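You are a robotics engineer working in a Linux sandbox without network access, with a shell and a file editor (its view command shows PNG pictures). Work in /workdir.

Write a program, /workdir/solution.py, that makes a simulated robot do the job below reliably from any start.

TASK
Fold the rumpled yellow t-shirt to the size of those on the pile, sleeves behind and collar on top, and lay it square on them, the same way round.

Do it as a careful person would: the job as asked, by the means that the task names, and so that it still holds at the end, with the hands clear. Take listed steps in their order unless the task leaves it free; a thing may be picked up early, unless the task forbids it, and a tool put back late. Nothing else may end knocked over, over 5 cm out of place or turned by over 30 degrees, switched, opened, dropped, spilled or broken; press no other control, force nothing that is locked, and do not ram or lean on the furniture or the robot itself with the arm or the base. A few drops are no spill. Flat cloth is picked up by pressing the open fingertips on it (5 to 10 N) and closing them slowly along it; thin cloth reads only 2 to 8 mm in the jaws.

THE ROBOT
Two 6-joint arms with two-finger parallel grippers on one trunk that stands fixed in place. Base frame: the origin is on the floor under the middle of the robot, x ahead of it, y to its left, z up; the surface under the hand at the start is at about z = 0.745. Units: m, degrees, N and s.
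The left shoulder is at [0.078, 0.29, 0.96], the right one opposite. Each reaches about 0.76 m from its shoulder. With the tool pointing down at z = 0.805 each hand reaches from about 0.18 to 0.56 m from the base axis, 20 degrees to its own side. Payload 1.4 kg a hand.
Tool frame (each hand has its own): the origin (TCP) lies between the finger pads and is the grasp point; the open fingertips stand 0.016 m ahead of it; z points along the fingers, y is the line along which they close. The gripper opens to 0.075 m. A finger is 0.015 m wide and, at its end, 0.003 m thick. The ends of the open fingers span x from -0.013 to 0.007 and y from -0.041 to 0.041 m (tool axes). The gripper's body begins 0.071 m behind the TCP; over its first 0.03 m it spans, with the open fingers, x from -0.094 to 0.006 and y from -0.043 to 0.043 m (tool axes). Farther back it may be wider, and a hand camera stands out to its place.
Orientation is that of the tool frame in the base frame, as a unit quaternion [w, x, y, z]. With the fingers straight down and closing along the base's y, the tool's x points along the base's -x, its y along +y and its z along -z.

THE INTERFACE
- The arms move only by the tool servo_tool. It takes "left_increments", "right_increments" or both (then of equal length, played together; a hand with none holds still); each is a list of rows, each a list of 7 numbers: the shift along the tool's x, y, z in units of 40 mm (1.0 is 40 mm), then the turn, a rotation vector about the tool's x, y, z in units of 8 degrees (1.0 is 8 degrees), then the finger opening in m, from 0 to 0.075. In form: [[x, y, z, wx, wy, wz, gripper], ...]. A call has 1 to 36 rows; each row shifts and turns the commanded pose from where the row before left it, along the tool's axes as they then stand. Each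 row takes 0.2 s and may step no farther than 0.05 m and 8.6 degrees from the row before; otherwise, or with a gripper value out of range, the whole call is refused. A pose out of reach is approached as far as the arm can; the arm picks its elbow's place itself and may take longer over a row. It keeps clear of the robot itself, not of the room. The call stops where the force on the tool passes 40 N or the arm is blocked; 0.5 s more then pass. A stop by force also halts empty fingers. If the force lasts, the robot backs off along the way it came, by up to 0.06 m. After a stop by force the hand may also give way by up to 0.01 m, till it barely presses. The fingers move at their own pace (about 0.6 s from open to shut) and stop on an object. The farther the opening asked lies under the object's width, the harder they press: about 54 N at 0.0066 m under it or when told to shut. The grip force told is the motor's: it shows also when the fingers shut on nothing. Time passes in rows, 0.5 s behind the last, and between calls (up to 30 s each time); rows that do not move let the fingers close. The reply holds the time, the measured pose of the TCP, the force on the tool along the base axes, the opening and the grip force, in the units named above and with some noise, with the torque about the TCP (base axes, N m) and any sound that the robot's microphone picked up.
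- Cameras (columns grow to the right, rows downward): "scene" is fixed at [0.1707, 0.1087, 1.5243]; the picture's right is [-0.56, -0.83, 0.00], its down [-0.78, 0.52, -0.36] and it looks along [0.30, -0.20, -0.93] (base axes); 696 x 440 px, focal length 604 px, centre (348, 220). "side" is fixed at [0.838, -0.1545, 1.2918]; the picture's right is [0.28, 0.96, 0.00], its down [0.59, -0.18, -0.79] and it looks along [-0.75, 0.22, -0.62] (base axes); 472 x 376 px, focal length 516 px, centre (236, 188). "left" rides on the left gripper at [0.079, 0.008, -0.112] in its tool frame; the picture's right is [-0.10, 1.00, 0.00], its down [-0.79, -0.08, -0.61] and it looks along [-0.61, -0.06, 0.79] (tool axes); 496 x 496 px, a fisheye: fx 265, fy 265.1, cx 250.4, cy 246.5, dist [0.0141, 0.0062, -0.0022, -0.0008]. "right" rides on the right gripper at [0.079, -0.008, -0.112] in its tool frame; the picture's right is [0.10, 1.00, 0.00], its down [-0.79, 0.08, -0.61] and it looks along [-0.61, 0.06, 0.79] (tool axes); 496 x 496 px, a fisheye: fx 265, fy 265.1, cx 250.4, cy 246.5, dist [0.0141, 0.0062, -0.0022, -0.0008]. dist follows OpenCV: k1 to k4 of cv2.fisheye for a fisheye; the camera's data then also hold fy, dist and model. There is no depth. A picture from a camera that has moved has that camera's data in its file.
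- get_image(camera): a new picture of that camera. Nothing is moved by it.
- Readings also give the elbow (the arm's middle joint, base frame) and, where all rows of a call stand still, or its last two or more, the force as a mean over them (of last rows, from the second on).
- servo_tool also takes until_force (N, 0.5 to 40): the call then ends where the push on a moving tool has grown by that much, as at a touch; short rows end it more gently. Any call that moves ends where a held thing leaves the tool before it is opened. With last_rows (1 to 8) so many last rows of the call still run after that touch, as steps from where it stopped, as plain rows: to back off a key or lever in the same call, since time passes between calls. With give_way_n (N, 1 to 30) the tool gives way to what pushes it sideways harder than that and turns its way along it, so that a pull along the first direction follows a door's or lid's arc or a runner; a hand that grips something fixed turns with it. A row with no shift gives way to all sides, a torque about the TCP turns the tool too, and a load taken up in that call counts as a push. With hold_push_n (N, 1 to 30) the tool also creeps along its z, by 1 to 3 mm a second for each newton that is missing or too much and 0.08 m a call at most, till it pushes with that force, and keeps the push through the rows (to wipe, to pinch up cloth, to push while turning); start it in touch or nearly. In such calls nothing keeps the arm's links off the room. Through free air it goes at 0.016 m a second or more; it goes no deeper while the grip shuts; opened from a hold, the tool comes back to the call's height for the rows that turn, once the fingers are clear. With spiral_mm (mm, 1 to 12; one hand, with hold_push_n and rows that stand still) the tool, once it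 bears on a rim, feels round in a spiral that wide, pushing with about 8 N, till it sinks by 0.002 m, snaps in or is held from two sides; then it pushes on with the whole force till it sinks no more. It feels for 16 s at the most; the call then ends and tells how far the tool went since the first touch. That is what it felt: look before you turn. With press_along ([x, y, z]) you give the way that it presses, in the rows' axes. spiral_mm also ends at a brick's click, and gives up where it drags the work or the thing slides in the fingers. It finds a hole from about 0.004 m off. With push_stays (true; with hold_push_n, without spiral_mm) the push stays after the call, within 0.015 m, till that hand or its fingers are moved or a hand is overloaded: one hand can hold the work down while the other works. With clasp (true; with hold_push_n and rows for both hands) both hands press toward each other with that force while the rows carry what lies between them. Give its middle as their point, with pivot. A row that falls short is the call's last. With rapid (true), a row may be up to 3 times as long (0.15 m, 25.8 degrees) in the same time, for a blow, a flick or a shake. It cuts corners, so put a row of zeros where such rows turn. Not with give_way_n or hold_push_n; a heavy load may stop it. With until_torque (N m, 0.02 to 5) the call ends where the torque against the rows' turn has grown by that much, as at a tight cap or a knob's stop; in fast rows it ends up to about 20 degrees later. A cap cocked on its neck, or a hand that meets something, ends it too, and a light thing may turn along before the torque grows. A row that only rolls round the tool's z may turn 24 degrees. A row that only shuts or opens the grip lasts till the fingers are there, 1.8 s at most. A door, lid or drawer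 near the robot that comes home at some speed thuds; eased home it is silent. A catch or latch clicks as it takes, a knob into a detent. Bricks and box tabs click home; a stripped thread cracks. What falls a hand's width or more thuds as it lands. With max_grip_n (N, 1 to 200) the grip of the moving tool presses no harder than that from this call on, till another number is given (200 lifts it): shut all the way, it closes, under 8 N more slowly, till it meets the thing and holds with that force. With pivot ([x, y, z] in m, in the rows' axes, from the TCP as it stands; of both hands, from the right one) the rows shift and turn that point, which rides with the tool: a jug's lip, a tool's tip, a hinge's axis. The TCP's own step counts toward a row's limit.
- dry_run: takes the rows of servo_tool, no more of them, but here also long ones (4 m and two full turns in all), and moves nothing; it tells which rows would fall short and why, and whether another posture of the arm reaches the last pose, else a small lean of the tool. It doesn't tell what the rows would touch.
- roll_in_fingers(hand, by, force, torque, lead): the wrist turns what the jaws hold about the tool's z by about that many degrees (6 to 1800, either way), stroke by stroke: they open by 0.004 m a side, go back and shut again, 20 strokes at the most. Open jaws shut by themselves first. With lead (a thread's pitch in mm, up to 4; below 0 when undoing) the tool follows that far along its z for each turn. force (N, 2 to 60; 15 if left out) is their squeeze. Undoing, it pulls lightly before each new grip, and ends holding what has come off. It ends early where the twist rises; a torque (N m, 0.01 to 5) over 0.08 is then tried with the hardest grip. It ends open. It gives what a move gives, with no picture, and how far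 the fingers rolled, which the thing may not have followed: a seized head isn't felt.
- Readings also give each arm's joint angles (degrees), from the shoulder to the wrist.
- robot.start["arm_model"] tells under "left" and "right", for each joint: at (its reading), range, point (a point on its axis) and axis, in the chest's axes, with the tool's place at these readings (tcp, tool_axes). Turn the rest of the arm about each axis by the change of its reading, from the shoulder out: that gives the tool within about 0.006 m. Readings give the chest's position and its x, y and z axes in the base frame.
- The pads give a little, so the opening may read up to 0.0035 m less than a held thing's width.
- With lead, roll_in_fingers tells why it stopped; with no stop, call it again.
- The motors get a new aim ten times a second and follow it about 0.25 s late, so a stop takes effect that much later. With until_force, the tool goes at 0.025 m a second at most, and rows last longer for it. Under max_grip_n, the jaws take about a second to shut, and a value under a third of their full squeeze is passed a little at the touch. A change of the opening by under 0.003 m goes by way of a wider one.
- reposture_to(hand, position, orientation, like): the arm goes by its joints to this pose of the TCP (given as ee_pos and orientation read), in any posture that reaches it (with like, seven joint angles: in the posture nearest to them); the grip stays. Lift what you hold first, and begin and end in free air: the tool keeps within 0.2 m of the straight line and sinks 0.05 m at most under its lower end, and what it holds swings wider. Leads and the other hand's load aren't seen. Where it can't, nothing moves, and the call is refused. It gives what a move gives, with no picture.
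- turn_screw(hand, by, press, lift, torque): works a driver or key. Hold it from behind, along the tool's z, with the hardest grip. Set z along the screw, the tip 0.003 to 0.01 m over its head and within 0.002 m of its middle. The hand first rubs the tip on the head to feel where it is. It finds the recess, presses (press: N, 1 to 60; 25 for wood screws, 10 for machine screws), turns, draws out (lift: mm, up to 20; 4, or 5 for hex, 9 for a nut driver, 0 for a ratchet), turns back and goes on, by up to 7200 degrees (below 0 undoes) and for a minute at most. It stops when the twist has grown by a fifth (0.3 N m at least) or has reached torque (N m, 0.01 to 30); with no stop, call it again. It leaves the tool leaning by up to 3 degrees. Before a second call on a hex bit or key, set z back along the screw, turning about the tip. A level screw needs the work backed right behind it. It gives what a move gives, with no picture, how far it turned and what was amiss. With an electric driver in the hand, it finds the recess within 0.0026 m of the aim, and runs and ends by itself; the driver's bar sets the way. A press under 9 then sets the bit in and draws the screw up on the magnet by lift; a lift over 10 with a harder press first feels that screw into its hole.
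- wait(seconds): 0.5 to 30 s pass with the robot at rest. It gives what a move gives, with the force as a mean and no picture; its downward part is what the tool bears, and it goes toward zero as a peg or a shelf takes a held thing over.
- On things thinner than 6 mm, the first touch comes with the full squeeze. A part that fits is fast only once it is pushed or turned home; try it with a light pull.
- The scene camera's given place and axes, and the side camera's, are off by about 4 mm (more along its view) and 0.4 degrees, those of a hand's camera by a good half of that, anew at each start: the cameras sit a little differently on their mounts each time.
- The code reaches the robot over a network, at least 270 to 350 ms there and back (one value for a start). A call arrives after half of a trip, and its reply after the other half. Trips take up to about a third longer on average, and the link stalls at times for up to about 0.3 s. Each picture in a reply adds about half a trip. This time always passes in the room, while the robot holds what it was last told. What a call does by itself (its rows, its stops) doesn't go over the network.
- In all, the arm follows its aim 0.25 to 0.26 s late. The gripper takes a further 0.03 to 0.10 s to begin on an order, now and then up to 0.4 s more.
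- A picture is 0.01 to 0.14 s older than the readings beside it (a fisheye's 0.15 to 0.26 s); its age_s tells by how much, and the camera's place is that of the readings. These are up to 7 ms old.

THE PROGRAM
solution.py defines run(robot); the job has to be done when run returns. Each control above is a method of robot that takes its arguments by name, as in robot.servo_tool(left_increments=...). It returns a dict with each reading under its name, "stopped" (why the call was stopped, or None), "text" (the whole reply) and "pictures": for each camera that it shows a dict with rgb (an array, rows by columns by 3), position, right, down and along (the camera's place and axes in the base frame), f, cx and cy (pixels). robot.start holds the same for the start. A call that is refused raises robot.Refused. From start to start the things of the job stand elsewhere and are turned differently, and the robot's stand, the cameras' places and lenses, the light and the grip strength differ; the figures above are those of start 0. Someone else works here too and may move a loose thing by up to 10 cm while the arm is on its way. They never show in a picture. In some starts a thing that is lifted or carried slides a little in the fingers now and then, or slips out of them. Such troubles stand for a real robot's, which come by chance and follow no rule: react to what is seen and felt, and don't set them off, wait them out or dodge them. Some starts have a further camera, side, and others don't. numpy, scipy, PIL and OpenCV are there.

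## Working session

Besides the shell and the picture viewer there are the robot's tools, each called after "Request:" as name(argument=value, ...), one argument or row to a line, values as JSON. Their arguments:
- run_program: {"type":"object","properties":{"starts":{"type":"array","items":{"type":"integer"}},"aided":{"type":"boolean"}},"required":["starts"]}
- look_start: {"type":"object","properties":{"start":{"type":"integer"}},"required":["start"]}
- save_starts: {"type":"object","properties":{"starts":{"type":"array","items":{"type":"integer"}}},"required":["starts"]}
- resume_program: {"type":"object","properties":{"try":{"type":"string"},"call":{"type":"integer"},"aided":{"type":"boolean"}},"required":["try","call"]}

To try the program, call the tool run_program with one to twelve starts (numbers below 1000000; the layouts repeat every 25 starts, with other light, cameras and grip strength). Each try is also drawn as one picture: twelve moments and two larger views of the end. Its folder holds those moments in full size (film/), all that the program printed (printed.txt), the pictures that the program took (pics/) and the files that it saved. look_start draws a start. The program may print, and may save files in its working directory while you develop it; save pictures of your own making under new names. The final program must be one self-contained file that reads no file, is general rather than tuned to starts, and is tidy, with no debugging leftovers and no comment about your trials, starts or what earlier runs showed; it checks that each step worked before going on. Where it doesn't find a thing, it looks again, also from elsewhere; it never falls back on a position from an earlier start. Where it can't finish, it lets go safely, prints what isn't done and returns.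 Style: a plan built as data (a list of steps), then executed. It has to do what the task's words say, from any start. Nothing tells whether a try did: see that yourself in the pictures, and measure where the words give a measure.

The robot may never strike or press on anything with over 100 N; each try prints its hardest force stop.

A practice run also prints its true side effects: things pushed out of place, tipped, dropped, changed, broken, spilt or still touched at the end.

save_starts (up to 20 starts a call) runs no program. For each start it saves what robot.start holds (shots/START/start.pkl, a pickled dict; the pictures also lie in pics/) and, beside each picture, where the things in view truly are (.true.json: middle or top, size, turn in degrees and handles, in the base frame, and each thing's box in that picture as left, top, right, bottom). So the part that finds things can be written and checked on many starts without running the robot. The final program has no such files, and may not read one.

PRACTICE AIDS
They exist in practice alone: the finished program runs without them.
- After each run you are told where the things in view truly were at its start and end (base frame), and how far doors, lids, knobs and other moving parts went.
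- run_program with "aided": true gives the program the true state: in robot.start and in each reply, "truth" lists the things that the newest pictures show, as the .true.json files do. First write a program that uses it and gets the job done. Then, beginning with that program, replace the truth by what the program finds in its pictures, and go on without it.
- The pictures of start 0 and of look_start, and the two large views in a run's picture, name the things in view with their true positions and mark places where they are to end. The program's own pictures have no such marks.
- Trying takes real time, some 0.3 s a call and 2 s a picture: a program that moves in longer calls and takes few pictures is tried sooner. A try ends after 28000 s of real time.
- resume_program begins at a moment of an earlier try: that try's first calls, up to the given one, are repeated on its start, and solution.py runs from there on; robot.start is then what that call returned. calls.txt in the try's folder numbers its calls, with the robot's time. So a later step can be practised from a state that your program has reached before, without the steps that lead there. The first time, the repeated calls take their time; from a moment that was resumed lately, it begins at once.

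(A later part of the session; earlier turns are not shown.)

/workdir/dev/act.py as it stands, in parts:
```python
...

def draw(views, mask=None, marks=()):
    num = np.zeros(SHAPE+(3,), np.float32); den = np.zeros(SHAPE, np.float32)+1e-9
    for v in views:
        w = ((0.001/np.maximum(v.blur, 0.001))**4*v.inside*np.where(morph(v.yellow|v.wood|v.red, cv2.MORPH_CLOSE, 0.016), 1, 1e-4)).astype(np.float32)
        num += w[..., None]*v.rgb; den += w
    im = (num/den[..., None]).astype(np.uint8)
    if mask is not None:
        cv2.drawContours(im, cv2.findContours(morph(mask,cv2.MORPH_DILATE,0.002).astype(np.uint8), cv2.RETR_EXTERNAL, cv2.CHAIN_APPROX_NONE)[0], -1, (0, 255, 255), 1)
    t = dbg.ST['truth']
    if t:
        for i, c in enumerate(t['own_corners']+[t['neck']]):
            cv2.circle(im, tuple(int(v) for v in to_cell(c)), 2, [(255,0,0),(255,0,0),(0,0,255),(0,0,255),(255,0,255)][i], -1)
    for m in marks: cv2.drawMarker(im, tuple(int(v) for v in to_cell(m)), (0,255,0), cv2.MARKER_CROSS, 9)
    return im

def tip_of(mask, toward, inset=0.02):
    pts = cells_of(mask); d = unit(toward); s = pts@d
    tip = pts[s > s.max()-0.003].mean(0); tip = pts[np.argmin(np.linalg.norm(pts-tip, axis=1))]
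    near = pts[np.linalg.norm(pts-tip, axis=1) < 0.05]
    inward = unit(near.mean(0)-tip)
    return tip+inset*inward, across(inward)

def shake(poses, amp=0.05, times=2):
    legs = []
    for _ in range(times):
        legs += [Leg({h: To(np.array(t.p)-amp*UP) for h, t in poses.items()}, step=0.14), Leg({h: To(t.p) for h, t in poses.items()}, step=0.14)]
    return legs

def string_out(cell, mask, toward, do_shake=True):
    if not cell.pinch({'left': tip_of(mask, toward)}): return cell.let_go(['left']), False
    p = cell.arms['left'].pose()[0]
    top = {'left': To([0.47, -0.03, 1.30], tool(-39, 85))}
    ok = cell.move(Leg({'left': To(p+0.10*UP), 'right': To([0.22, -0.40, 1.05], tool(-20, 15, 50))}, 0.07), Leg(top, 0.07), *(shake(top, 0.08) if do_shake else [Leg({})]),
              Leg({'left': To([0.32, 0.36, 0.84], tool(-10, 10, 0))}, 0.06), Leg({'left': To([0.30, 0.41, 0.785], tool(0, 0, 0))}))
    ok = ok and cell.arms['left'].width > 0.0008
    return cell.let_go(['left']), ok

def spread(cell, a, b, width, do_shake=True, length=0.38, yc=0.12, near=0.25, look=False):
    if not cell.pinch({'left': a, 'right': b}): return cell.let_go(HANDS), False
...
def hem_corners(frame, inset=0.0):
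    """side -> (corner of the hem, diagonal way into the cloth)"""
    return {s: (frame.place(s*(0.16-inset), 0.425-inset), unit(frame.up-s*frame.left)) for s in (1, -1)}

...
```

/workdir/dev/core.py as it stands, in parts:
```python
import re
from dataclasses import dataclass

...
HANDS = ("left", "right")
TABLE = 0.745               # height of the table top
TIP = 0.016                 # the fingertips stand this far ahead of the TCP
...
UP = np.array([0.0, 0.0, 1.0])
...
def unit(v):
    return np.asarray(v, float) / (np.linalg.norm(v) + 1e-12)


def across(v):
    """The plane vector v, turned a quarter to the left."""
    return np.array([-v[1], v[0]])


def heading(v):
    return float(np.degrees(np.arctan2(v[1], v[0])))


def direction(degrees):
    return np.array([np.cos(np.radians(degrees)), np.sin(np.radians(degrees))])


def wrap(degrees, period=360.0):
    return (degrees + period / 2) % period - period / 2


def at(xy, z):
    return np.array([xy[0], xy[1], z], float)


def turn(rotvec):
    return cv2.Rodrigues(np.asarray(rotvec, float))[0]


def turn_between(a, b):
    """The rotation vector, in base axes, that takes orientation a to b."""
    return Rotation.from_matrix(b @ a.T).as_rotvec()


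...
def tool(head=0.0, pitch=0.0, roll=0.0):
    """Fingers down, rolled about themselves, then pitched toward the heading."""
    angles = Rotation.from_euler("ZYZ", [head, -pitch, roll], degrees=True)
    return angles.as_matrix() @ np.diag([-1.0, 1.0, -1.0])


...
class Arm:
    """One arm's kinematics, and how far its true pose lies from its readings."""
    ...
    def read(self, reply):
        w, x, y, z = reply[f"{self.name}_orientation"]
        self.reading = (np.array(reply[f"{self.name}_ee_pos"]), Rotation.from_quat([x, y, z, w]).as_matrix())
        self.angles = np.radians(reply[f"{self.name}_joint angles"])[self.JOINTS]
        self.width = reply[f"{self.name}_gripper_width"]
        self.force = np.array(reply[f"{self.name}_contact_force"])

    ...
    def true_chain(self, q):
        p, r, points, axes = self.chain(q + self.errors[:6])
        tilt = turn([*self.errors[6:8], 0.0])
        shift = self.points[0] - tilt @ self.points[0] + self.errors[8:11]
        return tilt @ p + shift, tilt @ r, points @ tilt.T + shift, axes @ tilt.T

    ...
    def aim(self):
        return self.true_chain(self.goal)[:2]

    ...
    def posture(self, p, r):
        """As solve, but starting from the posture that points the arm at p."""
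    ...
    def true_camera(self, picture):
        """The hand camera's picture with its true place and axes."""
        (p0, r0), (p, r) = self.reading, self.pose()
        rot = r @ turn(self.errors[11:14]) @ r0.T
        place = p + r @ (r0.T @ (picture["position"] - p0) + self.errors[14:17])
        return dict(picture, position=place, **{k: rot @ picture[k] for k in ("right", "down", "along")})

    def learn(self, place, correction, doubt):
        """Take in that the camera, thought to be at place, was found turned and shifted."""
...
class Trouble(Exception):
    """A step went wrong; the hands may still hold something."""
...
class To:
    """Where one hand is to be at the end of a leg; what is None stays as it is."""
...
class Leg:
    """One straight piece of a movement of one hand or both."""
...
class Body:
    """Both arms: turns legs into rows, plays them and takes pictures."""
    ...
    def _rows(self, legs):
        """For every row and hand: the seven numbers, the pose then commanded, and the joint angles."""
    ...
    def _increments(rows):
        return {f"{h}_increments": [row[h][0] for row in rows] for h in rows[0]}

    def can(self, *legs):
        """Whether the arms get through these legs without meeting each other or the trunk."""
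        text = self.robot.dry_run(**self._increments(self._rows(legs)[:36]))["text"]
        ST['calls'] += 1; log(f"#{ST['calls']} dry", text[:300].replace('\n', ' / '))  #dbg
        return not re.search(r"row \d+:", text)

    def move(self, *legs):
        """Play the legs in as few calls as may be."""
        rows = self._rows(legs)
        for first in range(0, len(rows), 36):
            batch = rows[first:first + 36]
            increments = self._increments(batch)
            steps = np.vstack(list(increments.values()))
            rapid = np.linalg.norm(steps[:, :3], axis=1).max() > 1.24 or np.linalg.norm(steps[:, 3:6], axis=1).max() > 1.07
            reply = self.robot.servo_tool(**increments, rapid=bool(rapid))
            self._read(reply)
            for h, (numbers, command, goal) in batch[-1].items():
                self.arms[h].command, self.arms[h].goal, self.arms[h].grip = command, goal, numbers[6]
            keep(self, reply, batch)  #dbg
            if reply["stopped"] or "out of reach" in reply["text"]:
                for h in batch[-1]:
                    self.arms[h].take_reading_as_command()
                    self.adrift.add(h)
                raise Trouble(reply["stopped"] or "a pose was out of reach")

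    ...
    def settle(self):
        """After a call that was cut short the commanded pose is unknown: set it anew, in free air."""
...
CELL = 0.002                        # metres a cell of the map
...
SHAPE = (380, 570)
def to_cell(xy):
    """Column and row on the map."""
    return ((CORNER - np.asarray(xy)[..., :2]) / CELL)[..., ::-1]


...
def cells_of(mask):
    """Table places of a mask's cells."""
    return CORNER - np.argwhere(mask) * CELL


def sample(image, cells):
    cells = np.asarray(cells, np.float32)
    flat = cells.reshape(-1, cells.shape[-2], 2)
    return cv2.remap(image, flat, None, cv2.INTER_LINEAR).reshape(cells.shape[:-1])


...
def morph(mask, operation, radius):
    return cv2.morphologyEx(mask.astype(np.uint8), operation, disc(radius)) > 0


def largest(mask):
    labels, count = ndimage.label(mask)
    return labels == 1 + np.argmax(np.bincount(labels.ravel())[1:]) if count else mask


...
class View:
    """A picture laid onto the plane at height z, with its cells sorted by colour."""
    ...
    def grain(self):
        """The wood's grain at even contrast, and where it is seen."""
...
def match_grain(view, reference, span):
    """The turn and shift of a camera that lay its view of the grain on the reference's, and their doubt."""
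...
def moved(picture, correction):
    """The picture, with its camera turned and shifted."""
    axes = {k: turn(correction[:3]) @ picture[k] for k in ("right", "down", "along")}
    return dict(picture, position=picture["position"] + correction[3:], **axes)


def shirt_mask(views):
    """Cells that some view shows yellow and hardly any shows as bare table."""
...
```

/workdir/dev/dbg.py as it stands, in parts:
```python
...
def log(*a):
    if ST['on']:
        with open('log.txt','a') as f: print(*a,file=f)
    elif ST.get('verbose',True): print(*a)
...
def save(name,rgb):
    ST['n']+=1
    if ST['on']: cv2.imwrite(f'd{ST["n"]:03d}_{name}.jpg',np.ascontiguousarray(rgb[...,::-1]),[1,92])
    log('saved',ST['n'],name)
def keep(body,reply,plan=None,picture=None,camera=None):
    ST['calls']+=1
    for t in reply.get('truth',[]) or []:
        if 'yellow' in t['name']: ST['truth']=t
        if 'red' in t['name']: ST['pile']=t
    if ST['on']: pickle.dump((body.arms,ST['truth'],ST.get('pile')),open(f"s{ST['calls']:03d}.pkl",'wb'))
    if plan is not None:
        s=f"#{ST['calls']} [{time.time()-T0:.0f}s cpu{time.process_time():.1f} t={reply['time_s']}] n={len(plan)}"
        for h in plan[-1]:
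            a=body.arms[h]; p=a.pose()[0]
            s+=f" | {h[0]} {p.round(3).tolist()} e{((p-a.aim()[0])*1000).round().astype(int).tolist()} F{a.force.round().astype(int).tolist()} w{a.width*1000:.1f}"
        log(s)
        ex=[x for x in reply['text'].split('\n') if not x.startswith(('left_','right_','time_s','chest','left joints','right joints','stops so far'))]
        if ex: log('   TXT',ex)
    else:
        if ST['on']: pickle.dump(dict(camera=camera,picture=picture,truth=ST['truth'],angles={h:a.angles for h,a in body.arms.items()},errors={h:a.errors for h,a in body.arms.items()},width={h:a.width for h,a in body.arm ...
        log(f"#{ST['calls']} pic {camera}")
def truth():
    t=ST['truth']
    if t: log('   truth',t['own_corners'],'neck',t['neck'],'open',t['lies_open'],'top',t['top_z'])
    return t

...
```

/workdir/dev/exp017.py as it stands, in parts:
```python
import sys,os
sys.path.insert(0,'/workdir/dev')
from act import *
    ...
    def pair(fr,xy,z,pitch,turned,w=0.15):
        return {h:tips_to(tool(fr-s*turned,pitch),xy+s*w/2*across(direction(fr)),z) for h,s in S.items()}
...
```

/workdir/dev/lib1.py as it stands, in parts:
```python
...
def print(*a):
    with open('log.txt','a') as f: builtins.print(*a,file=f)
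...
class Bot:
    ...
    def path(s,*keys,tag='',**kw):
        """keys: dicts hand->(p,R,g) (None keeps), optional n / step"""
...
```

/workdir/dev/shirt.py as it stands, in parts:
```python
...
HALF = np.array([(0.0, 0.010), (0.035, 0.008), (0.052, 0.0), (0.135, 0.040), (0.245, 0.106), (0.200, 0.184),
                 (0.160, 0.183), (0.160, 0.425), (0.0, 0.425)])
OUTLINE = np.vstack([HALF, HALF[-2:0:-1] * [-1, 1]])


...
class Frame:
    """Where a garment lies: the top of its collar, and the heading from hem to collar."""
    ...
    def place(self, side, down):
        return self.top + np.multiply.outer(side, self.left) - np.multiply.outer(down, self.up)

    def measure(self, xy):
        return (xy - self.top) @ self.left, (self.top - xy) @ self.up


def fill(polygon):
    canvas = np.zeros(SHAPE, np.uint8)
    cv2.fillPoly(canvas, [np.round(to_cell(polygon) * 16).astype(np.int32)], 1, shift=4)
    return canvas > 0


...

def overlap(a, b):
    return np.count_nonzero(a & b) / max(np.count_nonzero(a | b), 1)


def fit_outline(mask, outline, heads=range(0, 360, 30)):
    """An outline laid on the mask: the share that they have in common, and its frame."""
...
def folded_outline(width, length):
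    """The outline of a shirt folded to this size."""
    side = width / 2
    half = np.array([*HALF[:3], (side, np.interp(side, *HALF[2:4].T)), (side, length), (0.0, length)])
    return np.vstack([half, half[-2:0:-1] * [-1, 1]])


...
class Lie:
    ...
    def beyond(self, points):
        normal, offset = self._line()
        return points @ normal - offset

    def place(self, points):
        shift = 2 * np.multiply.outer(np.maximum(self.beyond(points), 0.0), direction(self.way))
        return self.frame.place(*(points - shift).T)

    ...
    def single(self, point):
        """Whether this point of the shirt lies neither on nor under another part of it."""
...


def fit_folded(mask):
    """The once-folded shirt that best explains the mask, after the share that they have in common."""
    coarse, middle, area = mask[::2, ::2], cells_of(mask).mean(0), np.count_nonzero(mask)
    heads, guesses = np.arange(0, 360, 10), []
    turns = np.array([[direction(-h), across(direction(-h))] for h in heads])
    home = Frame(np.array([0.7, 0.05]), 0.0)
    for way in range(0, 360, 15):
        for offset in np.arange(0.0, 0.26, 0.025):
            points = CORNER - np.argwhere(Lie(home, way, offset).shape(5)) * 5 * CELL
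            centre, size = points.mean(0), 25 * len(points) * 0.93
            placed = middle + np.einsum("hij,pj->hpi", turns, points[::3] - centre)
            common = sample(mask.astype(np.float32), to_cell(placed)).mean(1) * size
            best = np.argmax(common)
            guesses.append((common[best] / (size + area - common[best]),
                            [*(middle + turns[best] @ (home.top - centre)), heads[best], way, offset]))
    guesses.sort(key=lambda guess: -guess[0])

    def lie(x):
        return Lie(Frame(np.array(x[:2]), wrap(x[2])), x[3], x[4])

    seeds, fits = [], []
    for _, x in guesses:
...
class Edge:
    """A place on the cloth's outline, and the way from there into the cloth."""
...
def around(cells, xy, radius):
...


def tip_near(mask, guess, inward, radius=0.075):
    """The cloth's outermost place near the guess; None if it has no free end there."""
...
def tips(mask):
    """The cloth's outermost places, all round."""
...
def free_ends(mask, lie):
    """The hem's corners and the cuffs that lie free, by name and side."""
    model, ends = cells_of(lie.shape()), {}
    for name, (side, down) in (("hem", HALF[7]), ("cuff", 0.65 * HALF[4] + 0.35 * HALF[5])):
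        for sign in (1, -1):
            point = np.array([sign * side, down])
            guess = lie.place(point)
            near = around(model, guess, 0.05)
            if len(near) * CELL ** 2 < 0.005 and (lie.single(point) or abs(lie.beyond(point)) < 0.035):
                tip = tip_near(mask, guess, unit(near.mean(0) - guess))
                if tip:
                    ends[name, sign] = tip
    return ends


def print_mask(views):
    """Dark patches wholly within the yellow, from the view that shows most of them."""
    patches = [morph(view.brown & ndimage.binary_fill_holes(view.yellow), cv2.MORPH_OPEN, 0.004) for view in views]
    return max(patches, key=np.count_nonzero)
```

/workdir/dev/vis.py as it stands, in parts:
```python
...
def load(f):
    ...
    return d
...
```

View /workdir/pics/v.jpg

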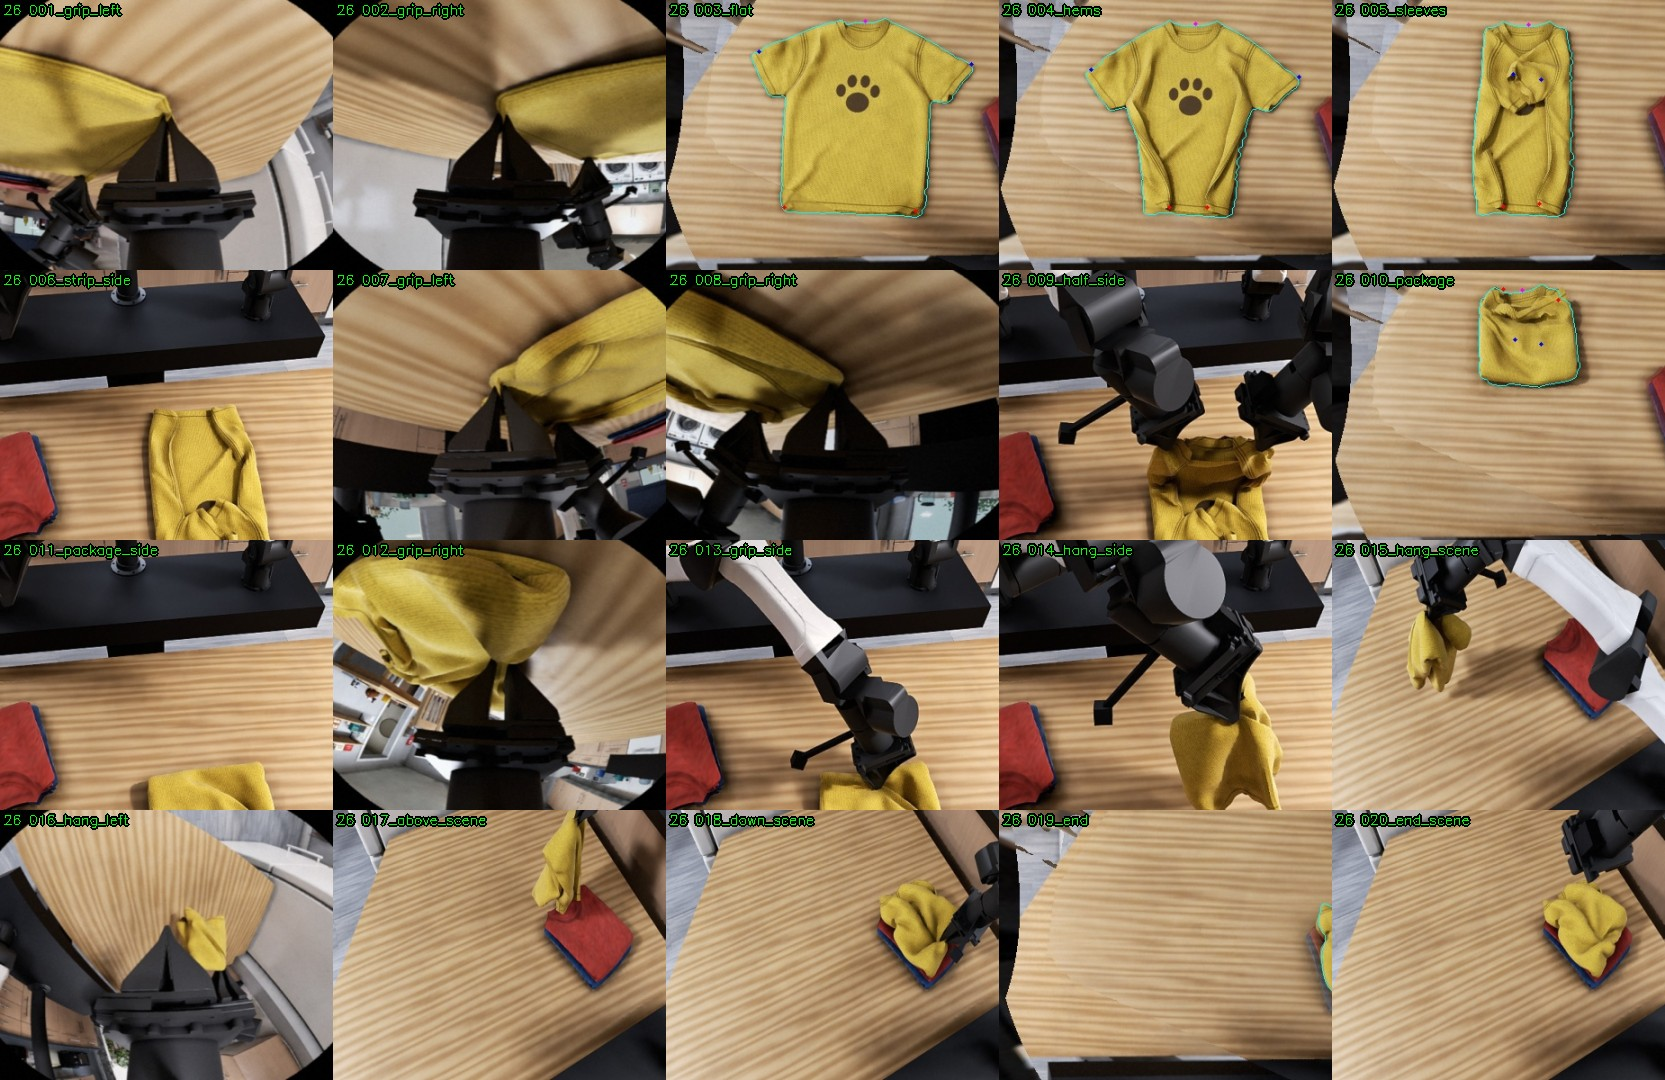

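```bash
cd /workdir/dev; python3 - <<'EOF'
import re
s=open('core.py').read()
old=s[s.index('    def can(self, *legs):'):s.index('    def move(self, *legs):')]
new='''    def falling_short(self, *legs):
        """The hands that would not get through these legs, for the trunk or the other arm."""
        rows, kept = self._rows(legs), {}
        text = self.robot.dry_run(**self._increments(rows[:36]))["text"]
        ST['calls'] += 1; log(f"#{ST['calls']} dry", len(rows), text[:400].replace('\\n', ' / ') if 'fall short' in text else 'ok')  #dbg
        return [h for h in HANDS if f"{h} hand would fall short" in text]

'''.replace('rows, kept = self._rows(legs), {}','rows = self._rows(legs)')
s=s.replace(old,new).replace('import re\n','')
open('core.py','w').write(s)
EOF
cat > job.py <<'EOF'
from shirt import *
import dbg  #dbg

# ---------------------------------------------------------------- movements

SIDE = {"left": 1, "right": -1}
FAST = 0.10                 # metres a row in free air
PILE_TOP = TABLE + 0.042
PILE_SIZE = (0.184, 0.224)  # width and length of a folded shirt
TIME_LIMIT = 900.0

PARK = {"left": To([0.17, 0.47, 1.02], tool(35, 15), 0.0), "right": To([0.17, -0.47, 1.02], tool(-35, 15), 0.0)}
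LOOK = {"left": To([0.37, 0.37, 1.10], tool(-30, 22, -60), 0.0), "right": To([0.37, -0.16, 1.10], tool(30, 22, 60), 0.0)}
ASIDE = {"left": To([0.22, 0.40, 1.05], tool(20, 15, -50)), "right": To([0.22, -0.40, 1.05], tool(-20, 15, 50))}
OVER_PILE = [{"right": To([0.37, -0.33, 1.08], tool(-8, 20, -90), 0.0)}, {"right": To([0.42, -0.28, 1.12], tool(0, 25), 0.0)}]
SIGHTS = [
    LOOK,
    {"left": To([0.25, 0.26, 0.96], tool(-60, 15)), "right": To([0.30, -0.28, 0.96], tool(60, 15))},
    {"left": To([0.55, 0.20, 0.92], tool(-15, 20, -30)), "right": To([0.53, -0.12, 0.92], tool(20, 20, 30))},
    {"left": To([0.36, 0.16, 0.96], tool(0, 10, 20)), "right": To([0.30, -0.08, 0.90], tool(10, 5, -10))},
]


@dataclass
class Grip:
    """How one hand is to pinch an edge."""
    edge: Edge
    heads: tuple            # the tool leans toward one of these headings, and closes across it
    lean: float = 0.0       # degrees at least
    depth: float = 0.028    # how far into the cloth the pinch reaches
    opening: float = 0.04
    scoop: float = 0.0      # degrees by which the outer finger is tipped down
    z: float = TABLE


@dataclass
class Line:
    """Where the two hands stand: their middle, and the heading from the right one to the left."""
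    middle: tuple
    head: float = 90.0

    def ends(self, width):
        return {h: np.array(self.middle) + s * width / 2 * direction(self.head) for h, s in SIDE.items()}


@dataclass
class Lay:
    """The shirt hangs from both hands at one line and is drawn out over the table to another."""
    name: str
    hang: Line
    end: Line
    width: float
    length: float


def tips_at(r, xy, z, grip=None):
    return To(at(xy, z) - TIP * r[:, 2], r, grip)


def fingertips(arm):
    p, r = arm.pose()
    return p + TIP * r[:, 2]


def sideways(inward):
    """The headings of a tool that closes along this way."""
    return heading(inward) + 90, heading(inward) - 90


def tool_choices(arm, xy, heads, lean=0.0):
    """Tool axes that reach this place of the table with both fingertips level, the best first."""
    bearing, reach = arm.bearing(xy), arm.reach(xy)
    options, given = [], []
    for off in range(-112, 113, 4):
        facing = np.cos(np.radians(off))
        pitches = [p for p in np.arange(lean, 47, 2) if reach + 0.043 * (facing - 1) - 0.0047 * p * facing < 0.455]
        if pitches:
            astray = min(abs(wrap(bearing + off - head)) for head in heads)
            options.append((astray + 0.6 * pitches[0] + 0.12 * abs(off + 30 * SIDE[arm.name]), bearing + off, pitches[0]))
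    for _, head, pitch in sorted(options):
        if all(abs(head - other) > 14 for other in given):
            to = tips_at(tool(head, pitch), xy, TABLE + 0.03)
            p, r = arm.true_chain(arm.posture(to.p, to.r))[:2]
            if np.linalg.norm(p - to.p) < 0.002 and np.linalg.norm(turn_between(r, to.r)) < 0.06:
                given.append(head)
                log('   axes', arm.name, np.round(xy, 3), 'wanted', np.round(wrap(np.array(heads))), 'got', round(head), pitch)  #dbg
                yield to.r


def best_tool(arm, xy, heads, lean=0.0):
    return next(tool_choices(arm, xy, heads, lean), tool(arm.bearing(xy), 46))


def hanging(arm, xy, z):
    """The hand holds something up high, its camera to the outside."""
    pitch = np.interp(arm.reach(xy), [0.2, 0.7], [58, 85]) + (z - 1.2) * 100
    return tips_at(tool(0.8 * arm.bearing(xy), min(pitch, 88), -60 * SIDE[arm.name]), xy, z)


def shake(poses, stroke):
    down = Leg({h: To(np.array(to.p) - stroke * UP) for h, to in poses.items()}, 0.14)
    return [down, Leg(poses, 0.14)] * 2


def pinch_legs(arms, grips, axes):
    """Come down astride the edge, press on it and close along the table."""
    stages = [{} for _ in range(5)]
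    for h, grip in grips.items():
        way = at(grip.edge.inward, 0.0)
        r = turn(np.radians(grip.scoop) * np.cross(way, UP)) @ axes[h]
        span, slant = grip.opening * abs(r[:, 1] @ way), grip.opening / 2 * abs(r[2, 1]) * UP
        touch = at(grip.edge.xy, grip.z) + (grip.depth - span / 2) * way + slant - TIP * r[:, 2]
        sink = np.interp(arms[h].reach(touch), [0.25, 0.55], [0.010, 0.018])
        # A pressing arm gives way outward from its shoulder, so the push is aimed back by as much.
        pressed = touch - sink * UP - 0.55 * sink * at(direction(arms[h].bearing(touch)), 0.0)
        poses = [To(touch + 0.07 * UP, r, grip.opening), To(touch + 0.06 * UP, r), To(touch + 0.012 * UP, r),
                 To(pressed, r), To(pressed + 0.25 * span * way - slant + 0.001 * UP, r, 0.0)]
        for stage, pose in zip(stages, poses):
            stage[h] = pose
    return [Leg(stages[0], FAST), Leg(stages[1]), Leg(stages[2]), Leg(stages[3], rows=2), Leg(stages[4], rows=4)]


def release_legs(ends, z, sweep, opening=0.035):
    """Let go at each hand's (axes, place, way), stroke the freed end flat along the way, and rise."""
    def stage(along, height, grip=None):
        return {h: tips_at(r, xy + along * way, z + height, grip) for h, (r, xy, way) in ends.items()}

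    return [Leg(stage(0.008, 0.004, opening), rows=3), Leg(stage(0.008 + sweep, 0.002), 0.02), Leg(stage(0.014 + sweep, 0.075))]


def fold_legs(arms, ends, height, z, sweep):
    """Carry what is pinched over in an arc to each hand's (axes, place), and let it go there."""
    starts = {h: (arms[h].aim()[1], fingertips(arms[h])[:2]) for h in ends}
    legs, count = [], 6 if height < 0.1 else 8
    for share in np.arange(1, count + 1) / count:
        along = 0.3 * (1 - np.cos(np.pi * share)) + 0.4 * share
        level = TABLE + (z - TABLE) * share + height * np.sin(np.pi * share)
        legs.append(Leg({h: tips_at(turn(share * turn_between(r, ends[h][0])) @ r, xy + (ends[h][1] - xy) * along, level)
                         for h, (r, xy) in starts.items()}, 0.035))
    return legs + release_legs({h: (r, xy, unit(xy - starts[h][1])) for h, (r, xy) in ends.items()}, z, sweep)


# ---------------------------------------------------------------- the job

class Unfinished(Exception):
    """The job cannot be brought to its end."""


class Job:
    def __init__(self, robot):
        self.body = Body(robot)
        self.arms, self.move = self.body.arms, self.body.move
        self.grain = self.pile = self.views = self.mask = self.frame = None
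        self.moves = []         # the unfolding moves made so far
        self.put_down = {}      # where each hand let go at the end of the last one

    # ---- looking

    def hand_view(self, hand, z):
        """A hand camera's view, set right by the grain of the table where that shows."""
        picture = self.body.picture(hand)
        found = match_grain(View(picture), self.grain, 1.4)
        return View(moved(picture, found[0]) if found else picture, z)

    def survey(self, z=TABLE + 0.003):
        """Find the shirt, from all three cameras; if it doesn't show, from elsewhere."""
        for sight in [LOOK, *OVER_PILE, *SIGHTS[1:]]:
            self.move(Leg(sight, FAST), Leg({}, rows=2))
            self.views = [View(self.body.picture("scene"), z)] + [self.hand_view(h, z) for h in HANDS]
            self.mask = shirt_mask(self.views)
            dbg.truth(); save('survey', dbg.draw(self.views, self.mask)); dbg.state(self)  #dbg
            if area(self.mask) > 0.008:
                return
        raise Unfinished("the yellow shirt is nowhere to be seen")

    def calibrate(self):
        """Learn how the arms truly stand, by matching the table's grain between the cameras."""
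        self.move(Leg(PARK, FAST))
        self.grain = View(self.body.picture("scene")).grain()
        learnt = dict.fromkeys(HANDS, 0)
        for sight in SIGHTS:
            self.move(Leg(sight, FAST), Leg({}, rows=2))
            for h, arm in self.arms.items():
                view = View(self.body.picture(h))
                found = match_grain(view, self.grain, 3.5 if learnt[h] else 8.4)
                if found:
                    learnt[h] += arm.learn(view.picture["position"], *found)
        for h in HANDS:
            if not learnt[h]:
                print(f"The {h} arm could not be calibrated and goes by its readings.")

    def find_pile(self):
        views = []
        for sight in [*OVER_PILE, *SIGHTS]:
            self.move(Leg({**LOOK, **sight}, FAST), Leg({}, rows=2))
            views.append(self.hand_view("right", PILE_TOP - 0.007))
            share, frame = fit_pile(views, folded_outline(*PILE_SIZE))
            log('pile', share, frame, ST.get('pile')); save('pile', dbg.draw(views, fill(frame.place(*folded_outline(*PILE_SIZE).T)) if frame else None))  #dbg
            if share > 0.85:
                self.pile = frame
                return
        raise Unfinished("the pile is nowhere to be seen")

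    # ---- holding

    def holds(self, hand):
        return self.arms[hand].grip < 0.001 and self.arms[hand].width > 0.0008

    def reach_for(self, grips):
        """The legs that make these pinches; None if the arms cannot."""
        choices = {h: tool_choices(self.arms[h], g.edge.xy + g.depth / 2 * g.edge.inward, g.heads, g.lean)
                   for h, g in grips.items()}
        axes, short = {}, list(grips)
        for _ in range(6):
            axes.update({h: next(choices[h], None) for h in short if h in grips})
            if any(r is None for r in axes.values()):
                break
            legs = pinch_legs(self.arms, grips, axes)
            short = self.body.falling_short(*legs)
            if not short:
                return legs
        return None

    def pinch(self, grips, legs=None):
        legs = legs or self.reach_for(grips)
        if not legs:
            raise Trouble("the place to pinch is out of reach")
        self.move(*legs)
        if not all(self.holds(h) for h in grips):
            raise Trouble("a pinch came up empty")

    def carry(self, *legs):
        """Move with cloth in hand, and make sure that it is still there."""
        hands = [h for h in HANDS if self.holds(h)]
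        self.move(*legs)
        if not all(self.holds(h) for h in hands):
            raise Trouble("the cloth slipped out of the fingers")

    def let_go(self):
        """Put down whatever the hands hold, and bring them into free air."""
        for _ in range(3):
            try:
                low = [h for h in HANDS if fingertips(self.arms[h])[2] < PILE_TOP + 0.06]
                if low:
                    self.move(Leg({h: To(self.arms[h].pose()[0] + 0.008 * UP, grip=0.04) for h in low}, rows=3),
                              Leg({h: To(self.arms[h].pose()[0] + 0.12 * UP) for h in low}))
                self.body.settle()
                if any(self.holds(h) for h in HANDS):
                    places = Line((0.40, 0.15)).ends(0.26)
                    self.move(Leg({h: hanging(self.arms[h], xy, 1.2) for h, xy in places.items()}, 0.07),
                              Leg({h: tips_at(tool(0, 15), xy, TABLE + 0.05) for h, xy in places.items()}, 0.06),
                              Leg({h: To(grip=0.05) for h in HANDS}))
                self.move(Leg(LOOK, 0.07))
                return
            except Trouble as trouble:
                print(f"While letting go: {trouble}")

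    # ---- unfolding

    def room(self):
        """How far to the left the work has to move to keep off the pile."""
        return float(np.clip(self.pile.place(*folded_outline(*PILE_SIZE).T)[:, 1].max() + 0.14, 0.0, 0.10))

    def hem_lay(self, name):
        shift = self.room()
        hang, end = {"away": (Line((0.195, 0.155 + shift)), Line((0.640, 0.075 + 0.3 * shift), 80)),
                     "toward": (Line((0.70, 0.13 + 0.3 * shift)), Line((0.255, 0.13 + shift))),
                     "aside": (Line((0.46, 0.20), 50), Line((0.42, -0.02 + shift), 0))}[name]
        return Lay(name, hang, end, 0.297, 0.42)

    def spread_lay(self, name, width, length):
        y = max(0.12, width / 2 - 0.10) + self.room()
        return Lay(name, Line((0.68, y)), Line((0.26, y)), width, length)

    def hem_moves(self, corners, face_up):
        """Ways to turn the shirt over by its hem; the last only serves to change hands."""
        if len(corners) == 2:
            keeps = dict(zip(HANDS, corners if face_up else corners[::-1]))
            for name, edges in (("away" if face_up else "toward", keeps), ("aside", dict(zip(HANDS[::-1], keeps.values())))):
                if edges["left"].xy[1] > edges["right"].xy[1] - 0.09:
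                    yield {h: Grip(e, sideways(e.inward), 12, 0.032, 0.045) for h, e in edges.items()}, self.hem_lay(name)

    def pair_moves(self, name, a, b, width, length):
        """Ways to spread the shirt between two of its ends."""
        for left, right in sorted([(a, b), (b, a)], key=lambda pair: -pair[0].xy[1]):
            if left.xy[1] > right.xy[1] - 0.09:
                yield {"left": end_grip(left), "right": end_grip(right)}, self.spread_lay(name, width, length)

    def unfolding_moves(self):
        """What could be done with the shirt as it lies, as grips and a lay, the most useful first."""
        last = self.moves[-1] if self.moves else None
        stuck = self.moves[-4:].count(last) == 4 or "string" not in self.moves[-7:]
        if last == "aside":
            yield from self.hem_moves(hem_corners(self.mask, *self.put_down.values()), True)
        ends = {}
        if area(self.mask) > 0.068 and not stuck:
            share, lie = fit_folded(self.mask)
            ends = free_ends(self.mask, lie) if share > 0.79 else {}
            log('   fit', round(share, 2), round(area(self.mask), 3), lie, {k: e.xy.round(3).tolist() for k, e in ends.items()}, round(area(print_mask(self.views)) * 1e4))  #dbg
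        if ("hem", 1) in ends and ("hem", -1) in ends:
            corners = hem_corners(self.mask, ends["hem", 1].xy, ends["hem", -1].xy)
            yield from self.hem_moves(corners, area(print_mask(self.views)) > 0.0004)
        for sign in (1, -1):
            if ("hem", sign) in ends and ("cuff", sign) in ends and "side" not in self.moves[-2:]:
                yield from self.pair_moves("side", ends["hem", sign], ends["cuff", sign], 0.30, 0.46)
        if ("cuff", 1) in ends and ("cuff", -1) in ends and last != "cuffs":
            yield from self.pair_moves("cuffs", ends["cuff", 1], ends["cuff", -1], 0.43, 0.37)
        outer = tips(self.mask)
        origin = self.put_down.get("left") if last == "string" else None
        origin = cells_of(self.mask).mean(0) if origin is None else origin
        outer.sort(key=lambda tip: -np.linalg.norm(tip.xy - origin))
        if self.moves[-2:] == ["string"] * 2:
            held = max(outer, key=lambda tip: np.linalg.norm(tip.xy - outer[0].xy))
            length = np.linalg.norm(held.xy - outer[0].xy)
            log('   string', round(length, 3))  #dbg
            if length > (0.42 if self.moves[-3:] == ["string"] * 3 else 0.455):
                yield from self.pair_moves("diagonal", held, outer[0], max(length - 0.025, 0.46), 0.37)
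        for hand in HANDS:
            for tip in [*ends.values(), *outer[:8]]:
                on_pile = fill(self.pile.place(*folded_outline(*PILE_SIZE).T))[tuple(to_cell(tip.xy + 0.02 * tip.inward).astype(int)[::-1])]
                yield {hand: end_grip(tip, PILE_TOP if on_pile else TABLE)}, None

    def string_out(self, hand):
        """Shake the shirt out from the one hand that holds it, and draw it out along the table."""
        other, shift = HANDS[hand == "left"], self.room()
        top, end = np.array([0.47, -0.05 + shift]), np.array([0.33, 0.40 + shift] if hand == "left" else [0.38, 0.10])
        high = {hand: To(at(top, 1.30), tool(self.arms[hand].bearing(top), 85))}
        r, way = tool(self.arms[hand].bearing(end) * 0.5, 5), unit(end - top)
        self.carry(Leg({hand: To(self.arms[hand].pose()[0] + 0.10 * UP), other: ASIDE[other]}, 0.07), Leg(high, 0.07),
                   *shake(high, 0.08), Leg({hand: tips_at(r, end - 0.05 * way, TABLE + 0.07)}, 0.06),
                   Leg({hand: tips_at(r, end, TABLE + 0.02)}))
        self.move(*release_legs({hand: (r, end, way)}, TABLE + 0.02, 0.012, 0.05))
        self.put_down = {hand: end}

    def lay(self, lay):
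        """Shake the shirt out between both hands, and lay it down."""
        def held(line, height):
            return {h: hanging(self.arms[h], xy, TABLE + lay.length + height) for h, xy in line.ends(lay.width).items()}

        ends = lay.end.ends(lay.width - 0.012)
        back = across(direction(lay.end.head))
        back *= np.sign(back @ np.subtract(lay.hang.middle, lay.end.middle))
        inward = {h: unit(back - s * direction(lay.end.head)) for h, s in SIDE.items()}
        axes = {h: best_tool(self.arms[h], ends[h], sideways(inward[h]), 10) for h in HANDS}
        high = held(Line((0.47, 0.13)), 0.07)
        self.carry(Leg({h: To(self.arms[h].pose()[0] + 0.08 * UP) for h in HANDS}, 0.06), Leg(high, 0.07), *shake(high, 0.06),
                   Leg(held(lay.hang, 0.05), 0.05), Leg(held(lay.hang, 0.02), rows=2))
        self.move(Leg(held(lay.hang, -0.01)),
                  Leg({h: tips_at(axes[h], xy + 0.07 * back, TABLE + 0.03) for h, xy in lay.end.ends(lay.width).items()}, 0.05),
                  Leg({h: tips_at(axes[h], ends[h], TABLE + 0.012) for h in HANDS}, 0.025),
                  *release_legs({h: (axes[h], ends[h], unit(-back - inward[h])) for h in HANDS}, TABLE + 0.012, 0.02))
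        self.put_down = {h: ends[h] - 0.025 * inward[h] for h in HANDS}

    def lies_ready(self):
        """Whether the shirt lies flat and face down, its sleeves out and its collar toward the robot."""
        if area(self.mask) < 0.11:
            return False
        share, self.frame = fit_outline(self.mask, OUTLINE)
        side, down = self.frame.measure(cells_of(self.mask))
        log('   flat', round(share, 3), round(area(self.mask), 3), self.frame, side.min().round(3), side.max().round(3), round(area(print_mask(self.views)) * 1e4))  #dbg
        return (share > 0.87 and min(side.max(), -side.min()) > 0.2 and area(print_mask(self.views)) < 0.0004
                and abs(wrap(self.frame.head - 168)) < 16 and 0.205 < self.frame.top[0] < 0.285)

    def lay_out(self):
        self.survey()
        while not self.lies_ready():
            if self.body.time > TIME_LIMIT:
                raise Unfinished("the shirt did not come to lie flat in time")
            for grips, lay in self.unfolding_moves():
                log('MOVE?', lay.name if lay else 'string', {h: g.edge.xy.round(3).tolist() for h, g in grips.items()})  #dbg
                legs = self.reach_for(grips)
                if legs:
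                    break
            else:
                raise Unfinished("no end of the shirt can be reached")
            self.moves.append("failed")
            self.pinch(grips, legs)
            if lay:
                self.lay(lay)
            else:
                self.string_out(*grips)
            self.moves[-1] = lay.name if lay else "string"
            self.survey()
        self.moves.append("folded")

    # ---- folding; the shirt's collar is toward the robot, so each hand works at the side opposite in sign

    def refit(self, outline, z, least, failure):
        """Look at the shirt and make sure that it has this outline."""
        self.survey(z)
        share, self.frame = fit_outline(self.mask, outline, [self.frame.head])
        log('   refit', round(share, 3), self.frame)  #dbg
        if share < least:
            raise Trouble(failure)

    def fold_in(self, hand, down, to, height, z, sweep):
        """Fold this hand's edge of the shirt over toward the middle."""
        f, arm, inward = self.frame, self.arms[hand], SIDE[hand] * self.frame.left
        self.pinch({hand: Grip(Edge(rim(self.mask, f.place(0.0, down), -inward), inward), (f.head + 180,))})
        axes = best_tool(arm, to + 0.03 * inward, (f.head + 180,))
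        self.move(*fold_legs(self.arms, {hand: (axes, to)}, height, z, sweep), Leg({hand: LOOK[hand]}, FAST))

    def fold_hem_corners(self):
        f = self.frame
        for h, s in SIDE.items():
            down = f.measure(rim(self.mask, f.place(-s * 0.125, 0.3), -f.up))[1] - 0.025
            self.fold_in(h, down, f.place(-s * 0.048, down + 0.006), 0.033, TABLE + 0.012, 0.035)
        self.refit(TAPERED, TABLE + 0.005, 0.84, "the hem's corners did not stay folded in")

    def fold_sleeves(self):
        f = self.frame
        side, down = f.measure(cells_of(self.mask))
        for h, s in SIDE.items():
            cuff = down[-s * side > np.max(-s * side) - 0.006].mean()
            self.fold_in(h, cuff + 0.03, f.place(s * 0.012, 0.13), 0.08, TABLE + 0.017 - 0.003 * s, 0.05)
        self.refit(folded_outline(PILE_SIZE[0], LENGTH), TABLE + 0.010, 0.84, "the sleeves did not stay folded in")

    def fold_in_half(self):
        f, grips = self.frame, {}
        for h, s in SIDE.items():
            corner = tip_near(self.mask, f.place(-s * 0.088, LENGTH), unit(f.up + s * f.left))
            if not corner:
                raise Trouble("a corner of the hem is not where it should be")
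            grips[h] = Grip(corner, (f.head + 180 - s * 45,), 25, 0.05, 0.06)
        self.pinch(grips)
        dbg.peek(self, 'grip', HANDS)  #dbg
        half = np.linalg.norm(fingertips(self.arms["left"]) - fingertips(self.arms["right"])) / 2 + 0.002
        log('   half', half)  #dbg
        ends = {h: (tool(f.head + 180 - s * 100, 32), f.place(-s * half, 0.048)) for h, s in SIDE.items()}
        self.move(*fold_legs(self.arms, ends, 0.13, TABLE + 0.022, 0.028))
        self.refit(folded_outline(*PILE_SIZE), TABLE + 0.012, 0.80, "the shirt did not stay folded in half")
        dbg.peek(self, 'package', ('side',))  #dbg


def end_grip(edge, z=TABLE):
    """A pinch across a tip of the cloth."""
    return Grip(edge, (heading(edge.inward), heading(-edge.inward)), 0, 0.016, 0.05, z=z)
EOF
python3 - <<'EOF'
s=open('/workdir/dev/shirt.py').read()
s=s.replace('''OUTLINE = np.vstack([HALF, HALF[-2:0:-1] * [-1, 1]])
''','''LENGTH = HALF[-1, 1]


def whole(half):
    return np.vstack([half, half[-2:0:-1] * [-1, 1]])


OUTLINE = whole(HALF)
TAPERED = whole(np.array([*HALF[:7], (0.09, LENGTH), HALF[8]]))     # with the hem's corners folded in
''')
s=s.replace('''    half = np.array([*HALF[:3], (side, np.interp(side, *HALF[2:4].T)), (side, length), (0.0, length)])
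    return np.vstack([half, half[-2:0:-1] * [-1, 1]])
''','''    return whole(np.array([*HALF[:3], (side, np.interp(side, *HALF[2:4].T)), (side, length), (0.0, length)]))


def fit_pile(views, outline, heads=range(0, 360, 90)):
    """The outline laid over what shows red and off what shows bare: the share that agrees, and its frame."""
    red = largest(morph(np.any([view.red for view in views], 0), cv2.MORPH_OPEN, 0.004))
    if area(red) < 0.01:
        return 0.0, None
    bare = np.any([view.wood | view.blue for view in views], 0)
    evidence = cv2.GaussianBlur(red.astype(np.float32) - bare, (0, 0), 1.5)
    home = Frame(np.array([0.5, 0.0]), 0.0)
    points = np.transpose(home.measure(cells_of(fill(home.place(*outline.T)))))[::3]
    middle, axis = cells_of(red).mean(0), cv2.minAreaRect(cells_of(red).astype(np.float32))[2]

    def frame(x):
        return Frame(x[:2] + points[:, 1].mean() * direction(x[2]), wrap(x[2]))

    fits = []
    for head in heads:
        x = np.r_[middle, axis + head]
        fits.append(minimize(lambda v: -sample(evidence, to_cell(frame(v).place(*points.T))).mean(), x, method="Nelder-Mead",
                             options=dict(initial_simplex=np.vstack([x, x + np.diag([0.01, 0.01, 5.0])]), maxfev=120)))
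    log('   pile fits', [(round(-f.fun, 3), round(wrap(f.x[2]))) for f in fits])  #dbg
    best = min(fits, key=lambda fit: fit.fun)
    return -best.fun, frame(best.x)
''')
s=s.replace('''def overlap(a, b):''','''def area(mask):
    return np.count_nonzero(mask) * CELL ** 2


def overlap(a, b):''')
s=s.replace("coarse, middle, area = mask[::2, ::2]","coarse, middle, count = mask[::2, ::2]").replace("(size + area - common[best])","(size + count - common[best])")
s=s.replace('''            if len(near) * CELL ** 2 < 0.005 and (lie.single(point) or abs(lie.beyond(point)) < 0.035):
                tip = tip_near(mask, guess, unit(near.mean(0) - guess))''','''            if len(near) * CELL ** 2 < 0.005 and (lie.single(point) or abs(lie.beyond(point)) < slack):
                tip = tip_near(mask, guess, unit(near.mean(0) - guess), 0.04 + slack)''')
s=s.replace('''    for name, (side, down) in (("hem", HALF[7]), ("cuff", 0.65 * HALF[4] + 0.35 * HALF[5])):''','''    for name, (side, down), slack in (("hem", HALF[7], 0.035), ("cuff", 0.65 * HALF[4] + 0.35 * HALF[5], 0.06)):''')
s=s.replace('''def print_mask(views):''','''def hem_corners(mask, a, b=None):
    """The hem's corners near these places, left and right as seen toward the collar; none if they aren't a hem's."""
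    cells = around(cells_of(mask), (a + b) / 2, 0.12)
    if len(cells) < 1000:
        return []
    up = across(unit(b - a))
    if (cells.mean(0) - (a + b) / 2) @ up < 0:
        a, b, up = b, a, -up
    corners = [tip_near(mask, xy, unit(up - sign * across(up))) for xy, sign in ((a, 1), (b, -1))]
    return corners if all(corners) and 0.25 < np.linalg.norm(corners[0].xy - corners[1].xy) < 0.37 else []


def rim(mask, start, way):
    """The cloth's last place along a line."""
    cells = cells_of(mask) - start
    along = cells[abs(cells @ across(way)) < 0.005] @ way
    if not len(along):
        raise Trouble("an edge of the shirt is not where it should be")
    return start + along.max() * way


def print_mask(views):'''.replace(", b=None",", b"))
open('/workdir/dev/shirt.py','w').write(s)
s=open('/workdir/dev/dbg.py').read()
s+='''
def draw(views, mask=None, marks=()):
    from core import SHAPE,morph,to_cell
    num = np.zeros(SHAPE+(3,), np.float32); den = np.zeros(SHAPE, np.float32)+1e-9
    for v in views:
        w = ((0.001/np.maximum(v.blur, 0.001))**4*v.inside*np.where(morph(v.yellow|v.wood|v.red, cv2.MORPH_CLOSE, 0.016), 1, 1e-4)).astype(np.float32)
        num += w[..., None]*v.rgb; den += w
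    im = (num/den[..., None]).astype(np.uint8)
    if mask is not None:
        cv2.drawContours(im, cv2.findContours(morph(mask,cv2.MORPH_DILATE,0.002).astype(np.uint8), cv2.RETR_EXTERNAL, cv2.CHAIN_APPROX_NONE)[0], -1, (0, 255, 255), 1)
    t = ST['truth']
    if t:
        for i, c in enumerate(t['own_corners']+[t['neck']]):
            cv2.circle(im, tuple(int(v) for v in to_cell(c)), 2, [(255,0,0),(255,0,0),(0,0,255),(0,0,255),(255,0,255)][i], -1)
    for m in marks: cv2.drawMarker(im, tuple(int(v) for v in to_cell(m)), (0,255,0), cv2.MARKER_CROSS, 9)
    return im
def peek(job,name,cams=('side',)):
    for cam in cams:
        if cam in job.body.robot.start['pictures'] or cam!='side': save(name+'_'+cam, job.body.picture(cam)['rgb'])
    truth()
def state(job):
    """everything needed to go on from this call"""
    if ST['on']:
        d={k:v for k,v in vars(job).items() if k not in('body','arms','move','views')}
        d['arms']={h:vars(a) for h,a in job.arms.items()}; d['time']=job.body.time; d['pics']=[(v.picture,v.z) for v in job.views or []]
        d['frame']=job.frame and (job.frame.top,job.frame.head); d['pile']=job.pile and (job.pile.top,job.pile.head)
        pickle.dump((d,ST['truth'],ST.get('pile')),open(f"j{ST['calls']:03d}.pkl",'wb')); log('STATE',ST['calls'])
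def revive(job_cls,robot,src,call):
    import core,shirt
    d,ST['truth'],ST['pile']=pickle.load(open(f'/workdir/runs/{src}/j{call:03d}.pkl','rb')); ST['calls']=call
    b=core.Body.__new__(core.Body); b.robot=robot; b.adrift=set(); b.time=d.pop('time'); b.arms={}
    for h,v in d.pop('arms').items():
        b.arms[h]=core.Arm.__new__(core.Arm); vars(b.arms[h]).update(v)
    j=job_cls.__new__(job_cls); j.views=[core.View(*p) for p in d.pop('pics')]; vars(j).update(d)
    j.frame=j.frame and shirt.Frame(*j.frame); j.pile=j.pile and shirt.Frame(*j.pile)
    j.body=b; j.arms=b.arms; j.move=b.move
    return j
'''
s=s.replace("""    if ST['on']: pickle.dump((body.arms,ST['truth'],ST.get('pile')),open(f"s{ST['calls']:03d}.pkl",'wb'))\n""","")
open('/workdir/dev/dbg.py','w').write(s)
EOF
cat > /workdir/solution.py <<'EOF'
import sys,os
sys.path.insert(0,'/workdir/dev')
from job import *
def run(robot):
    j=Job(robot); b=j.body; A=j.arms
    ST['on']=True
    j.move(Leg(PARK,FAST)); j.move(Leg(LOOK,FAST))
    def chk(name,*legs):
        rows=b._rows(legs); 
        t=robot.dry_run(**b._increments(rows[:36]))['text']
        worst=0
        for h in rows[-1]:
            to=legs[-1].hands[h]; p,r=A[h].true_chain(rows[-1][h][2])[:2]
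            worst=max(worst,np.degrees(np.linalg.norm(turn_between(r,to.r)))); 
            if np.linalg.norm(p-to.p)>0.003: t+=f' MISS {h} {np.linalg.norm(p-to.p):.3f}'
        import re
        log('R',name,len(rows),round(worst),'ok' if 'short' not in t and 'MISS' not in t else [x[:110] for x in re.sub(r'(row \d+)(, \d+)+',r'\1..',t).replace(' hand would fall short','').split('\n')])
    def pose(g,down,z,half,lean,tilt,tl=None):
        out={}
        for h,s in SIDE.items():
            xy=g.place(s*half,down); arm=A[h]
            r=tool(g.head-s*90,lean)
            if h=='left':
                need=np.interp(arm.reach(xy),[0.5,0.7],[25,66])+(z-0.8)*70
                r=tool(g.head-90,max(need,lean))
                t=tilt if tl is None else tl
            else: t=tilt
            r=turn(np.radians(t)*np.cross(at(g.up,0),UP))@r
            out[h]=tips_at(r,xy,z)
        return out
    mid={h:tips_at(tool(-s*90,28),[0.36,0.12+s*0.07],1.04) for h,s in SIDE.items()}
    j.move(Leg(mid,FAST))
    for cx,cy,hd in [(0.327,-0.272,-2),(0.363,-0.279,-16),(0.353,-0.275,9),(0.408,-0.277,17),(0.434,-0.286,-1),(0.33,-0.29,17),(0.33,-0.29,-17)]:
        g=Frame(np.array([cx,cy])+0.112*direction(hd),hd)
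        for tilt in (0,-20,-40):
            for down in (0.24,0.20):
                via=pose(g,0.12,1.04,0.07,28,0)
                chk(f'E hang {cx} {hd} tilt{tilt} d{down}',Leg(via,FAST),Leg(pose(g,down,1.01,0.07,28,tilt),FAST))
        for tl in (0,20,40):
            chk(f'E end {cx} {hd} tl{tl}',Leg(via,FAST),Leg(pose(g,0.035,0.81,0.07,28,0,tl),FAST),Leg(pose(g,0.0,0.81,0.07,28,0,tl),FAST))
        for tilt in (0,-15):
            chk(f'A end {cx} {hd} tilt{tilt}',Leg(via,FAST),Leg(pose(g,0.20,0.81,0.07,28,tilt),FAST),Leg(pose(g,0.235,0.81,0.07,28,tilt),FAST))
    j.pile=Frame(np.array([0.47,-0.28]),0)
    high={h:hanging(A[h],xy,1.235) for h,xy in Line((0.47,0.13)).ends(0.3).items()}
    j.move(Leg(high,FAST))
    for lay in [j.hem_lay(n) for n in('away','toward','aside')]+[j.spread_lay('side',0.3,0.46),j.spread_lay('cuffs',0.43,0.37),j.spread_lay('diag',0.49,0.37)]:
        got=[]
        j.carry=j.move=lambda *legs: got.extend(legs)
        j.lay(lay)
        legs=[Leg(l.hands,0.08) for l in [got[1]]+got[6:]]
        chk(lay.name,*legs)
    j.move=b.move
    for half in (0.055,0.065):
        for lean in (28,35):
            f=Frame(np.array([0.235,0.15]),170)
            e=lambda d,z:{h:tips_at(tool(f.head+180-s*100,lean),f.place(-s*half,d),z) for h,s in SIDE.items()}
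            chk(f'half {half} {lean}',Leg(e(0.2,0.9),FAST),Leg(e(0.048,0.765),FAST),Leg(e(0.01,0.765),FAST))
    for s in OVER_PILE:
        j.move(Leg({**LOOK,**s},FAST),Leg({},rows=2)); p=b.picture('right'); save('pile',p['rgb'])
    j.move(Leg(LOOK,FAST))
    try: j.move(Leg({'left':To([0.13,0.1,0.95],tool(0,30))},0.05),Leg({'left':To([0.11,0.05,0.95],tool(0,30))},0.05))
    except Trouble as t: log('trouble',t)
    j.let_go(); j.move(Leg(LOOK,FAST))
EOF
cd /workdir/dev; python3 -c "import job"
```

```text
(no output)
```

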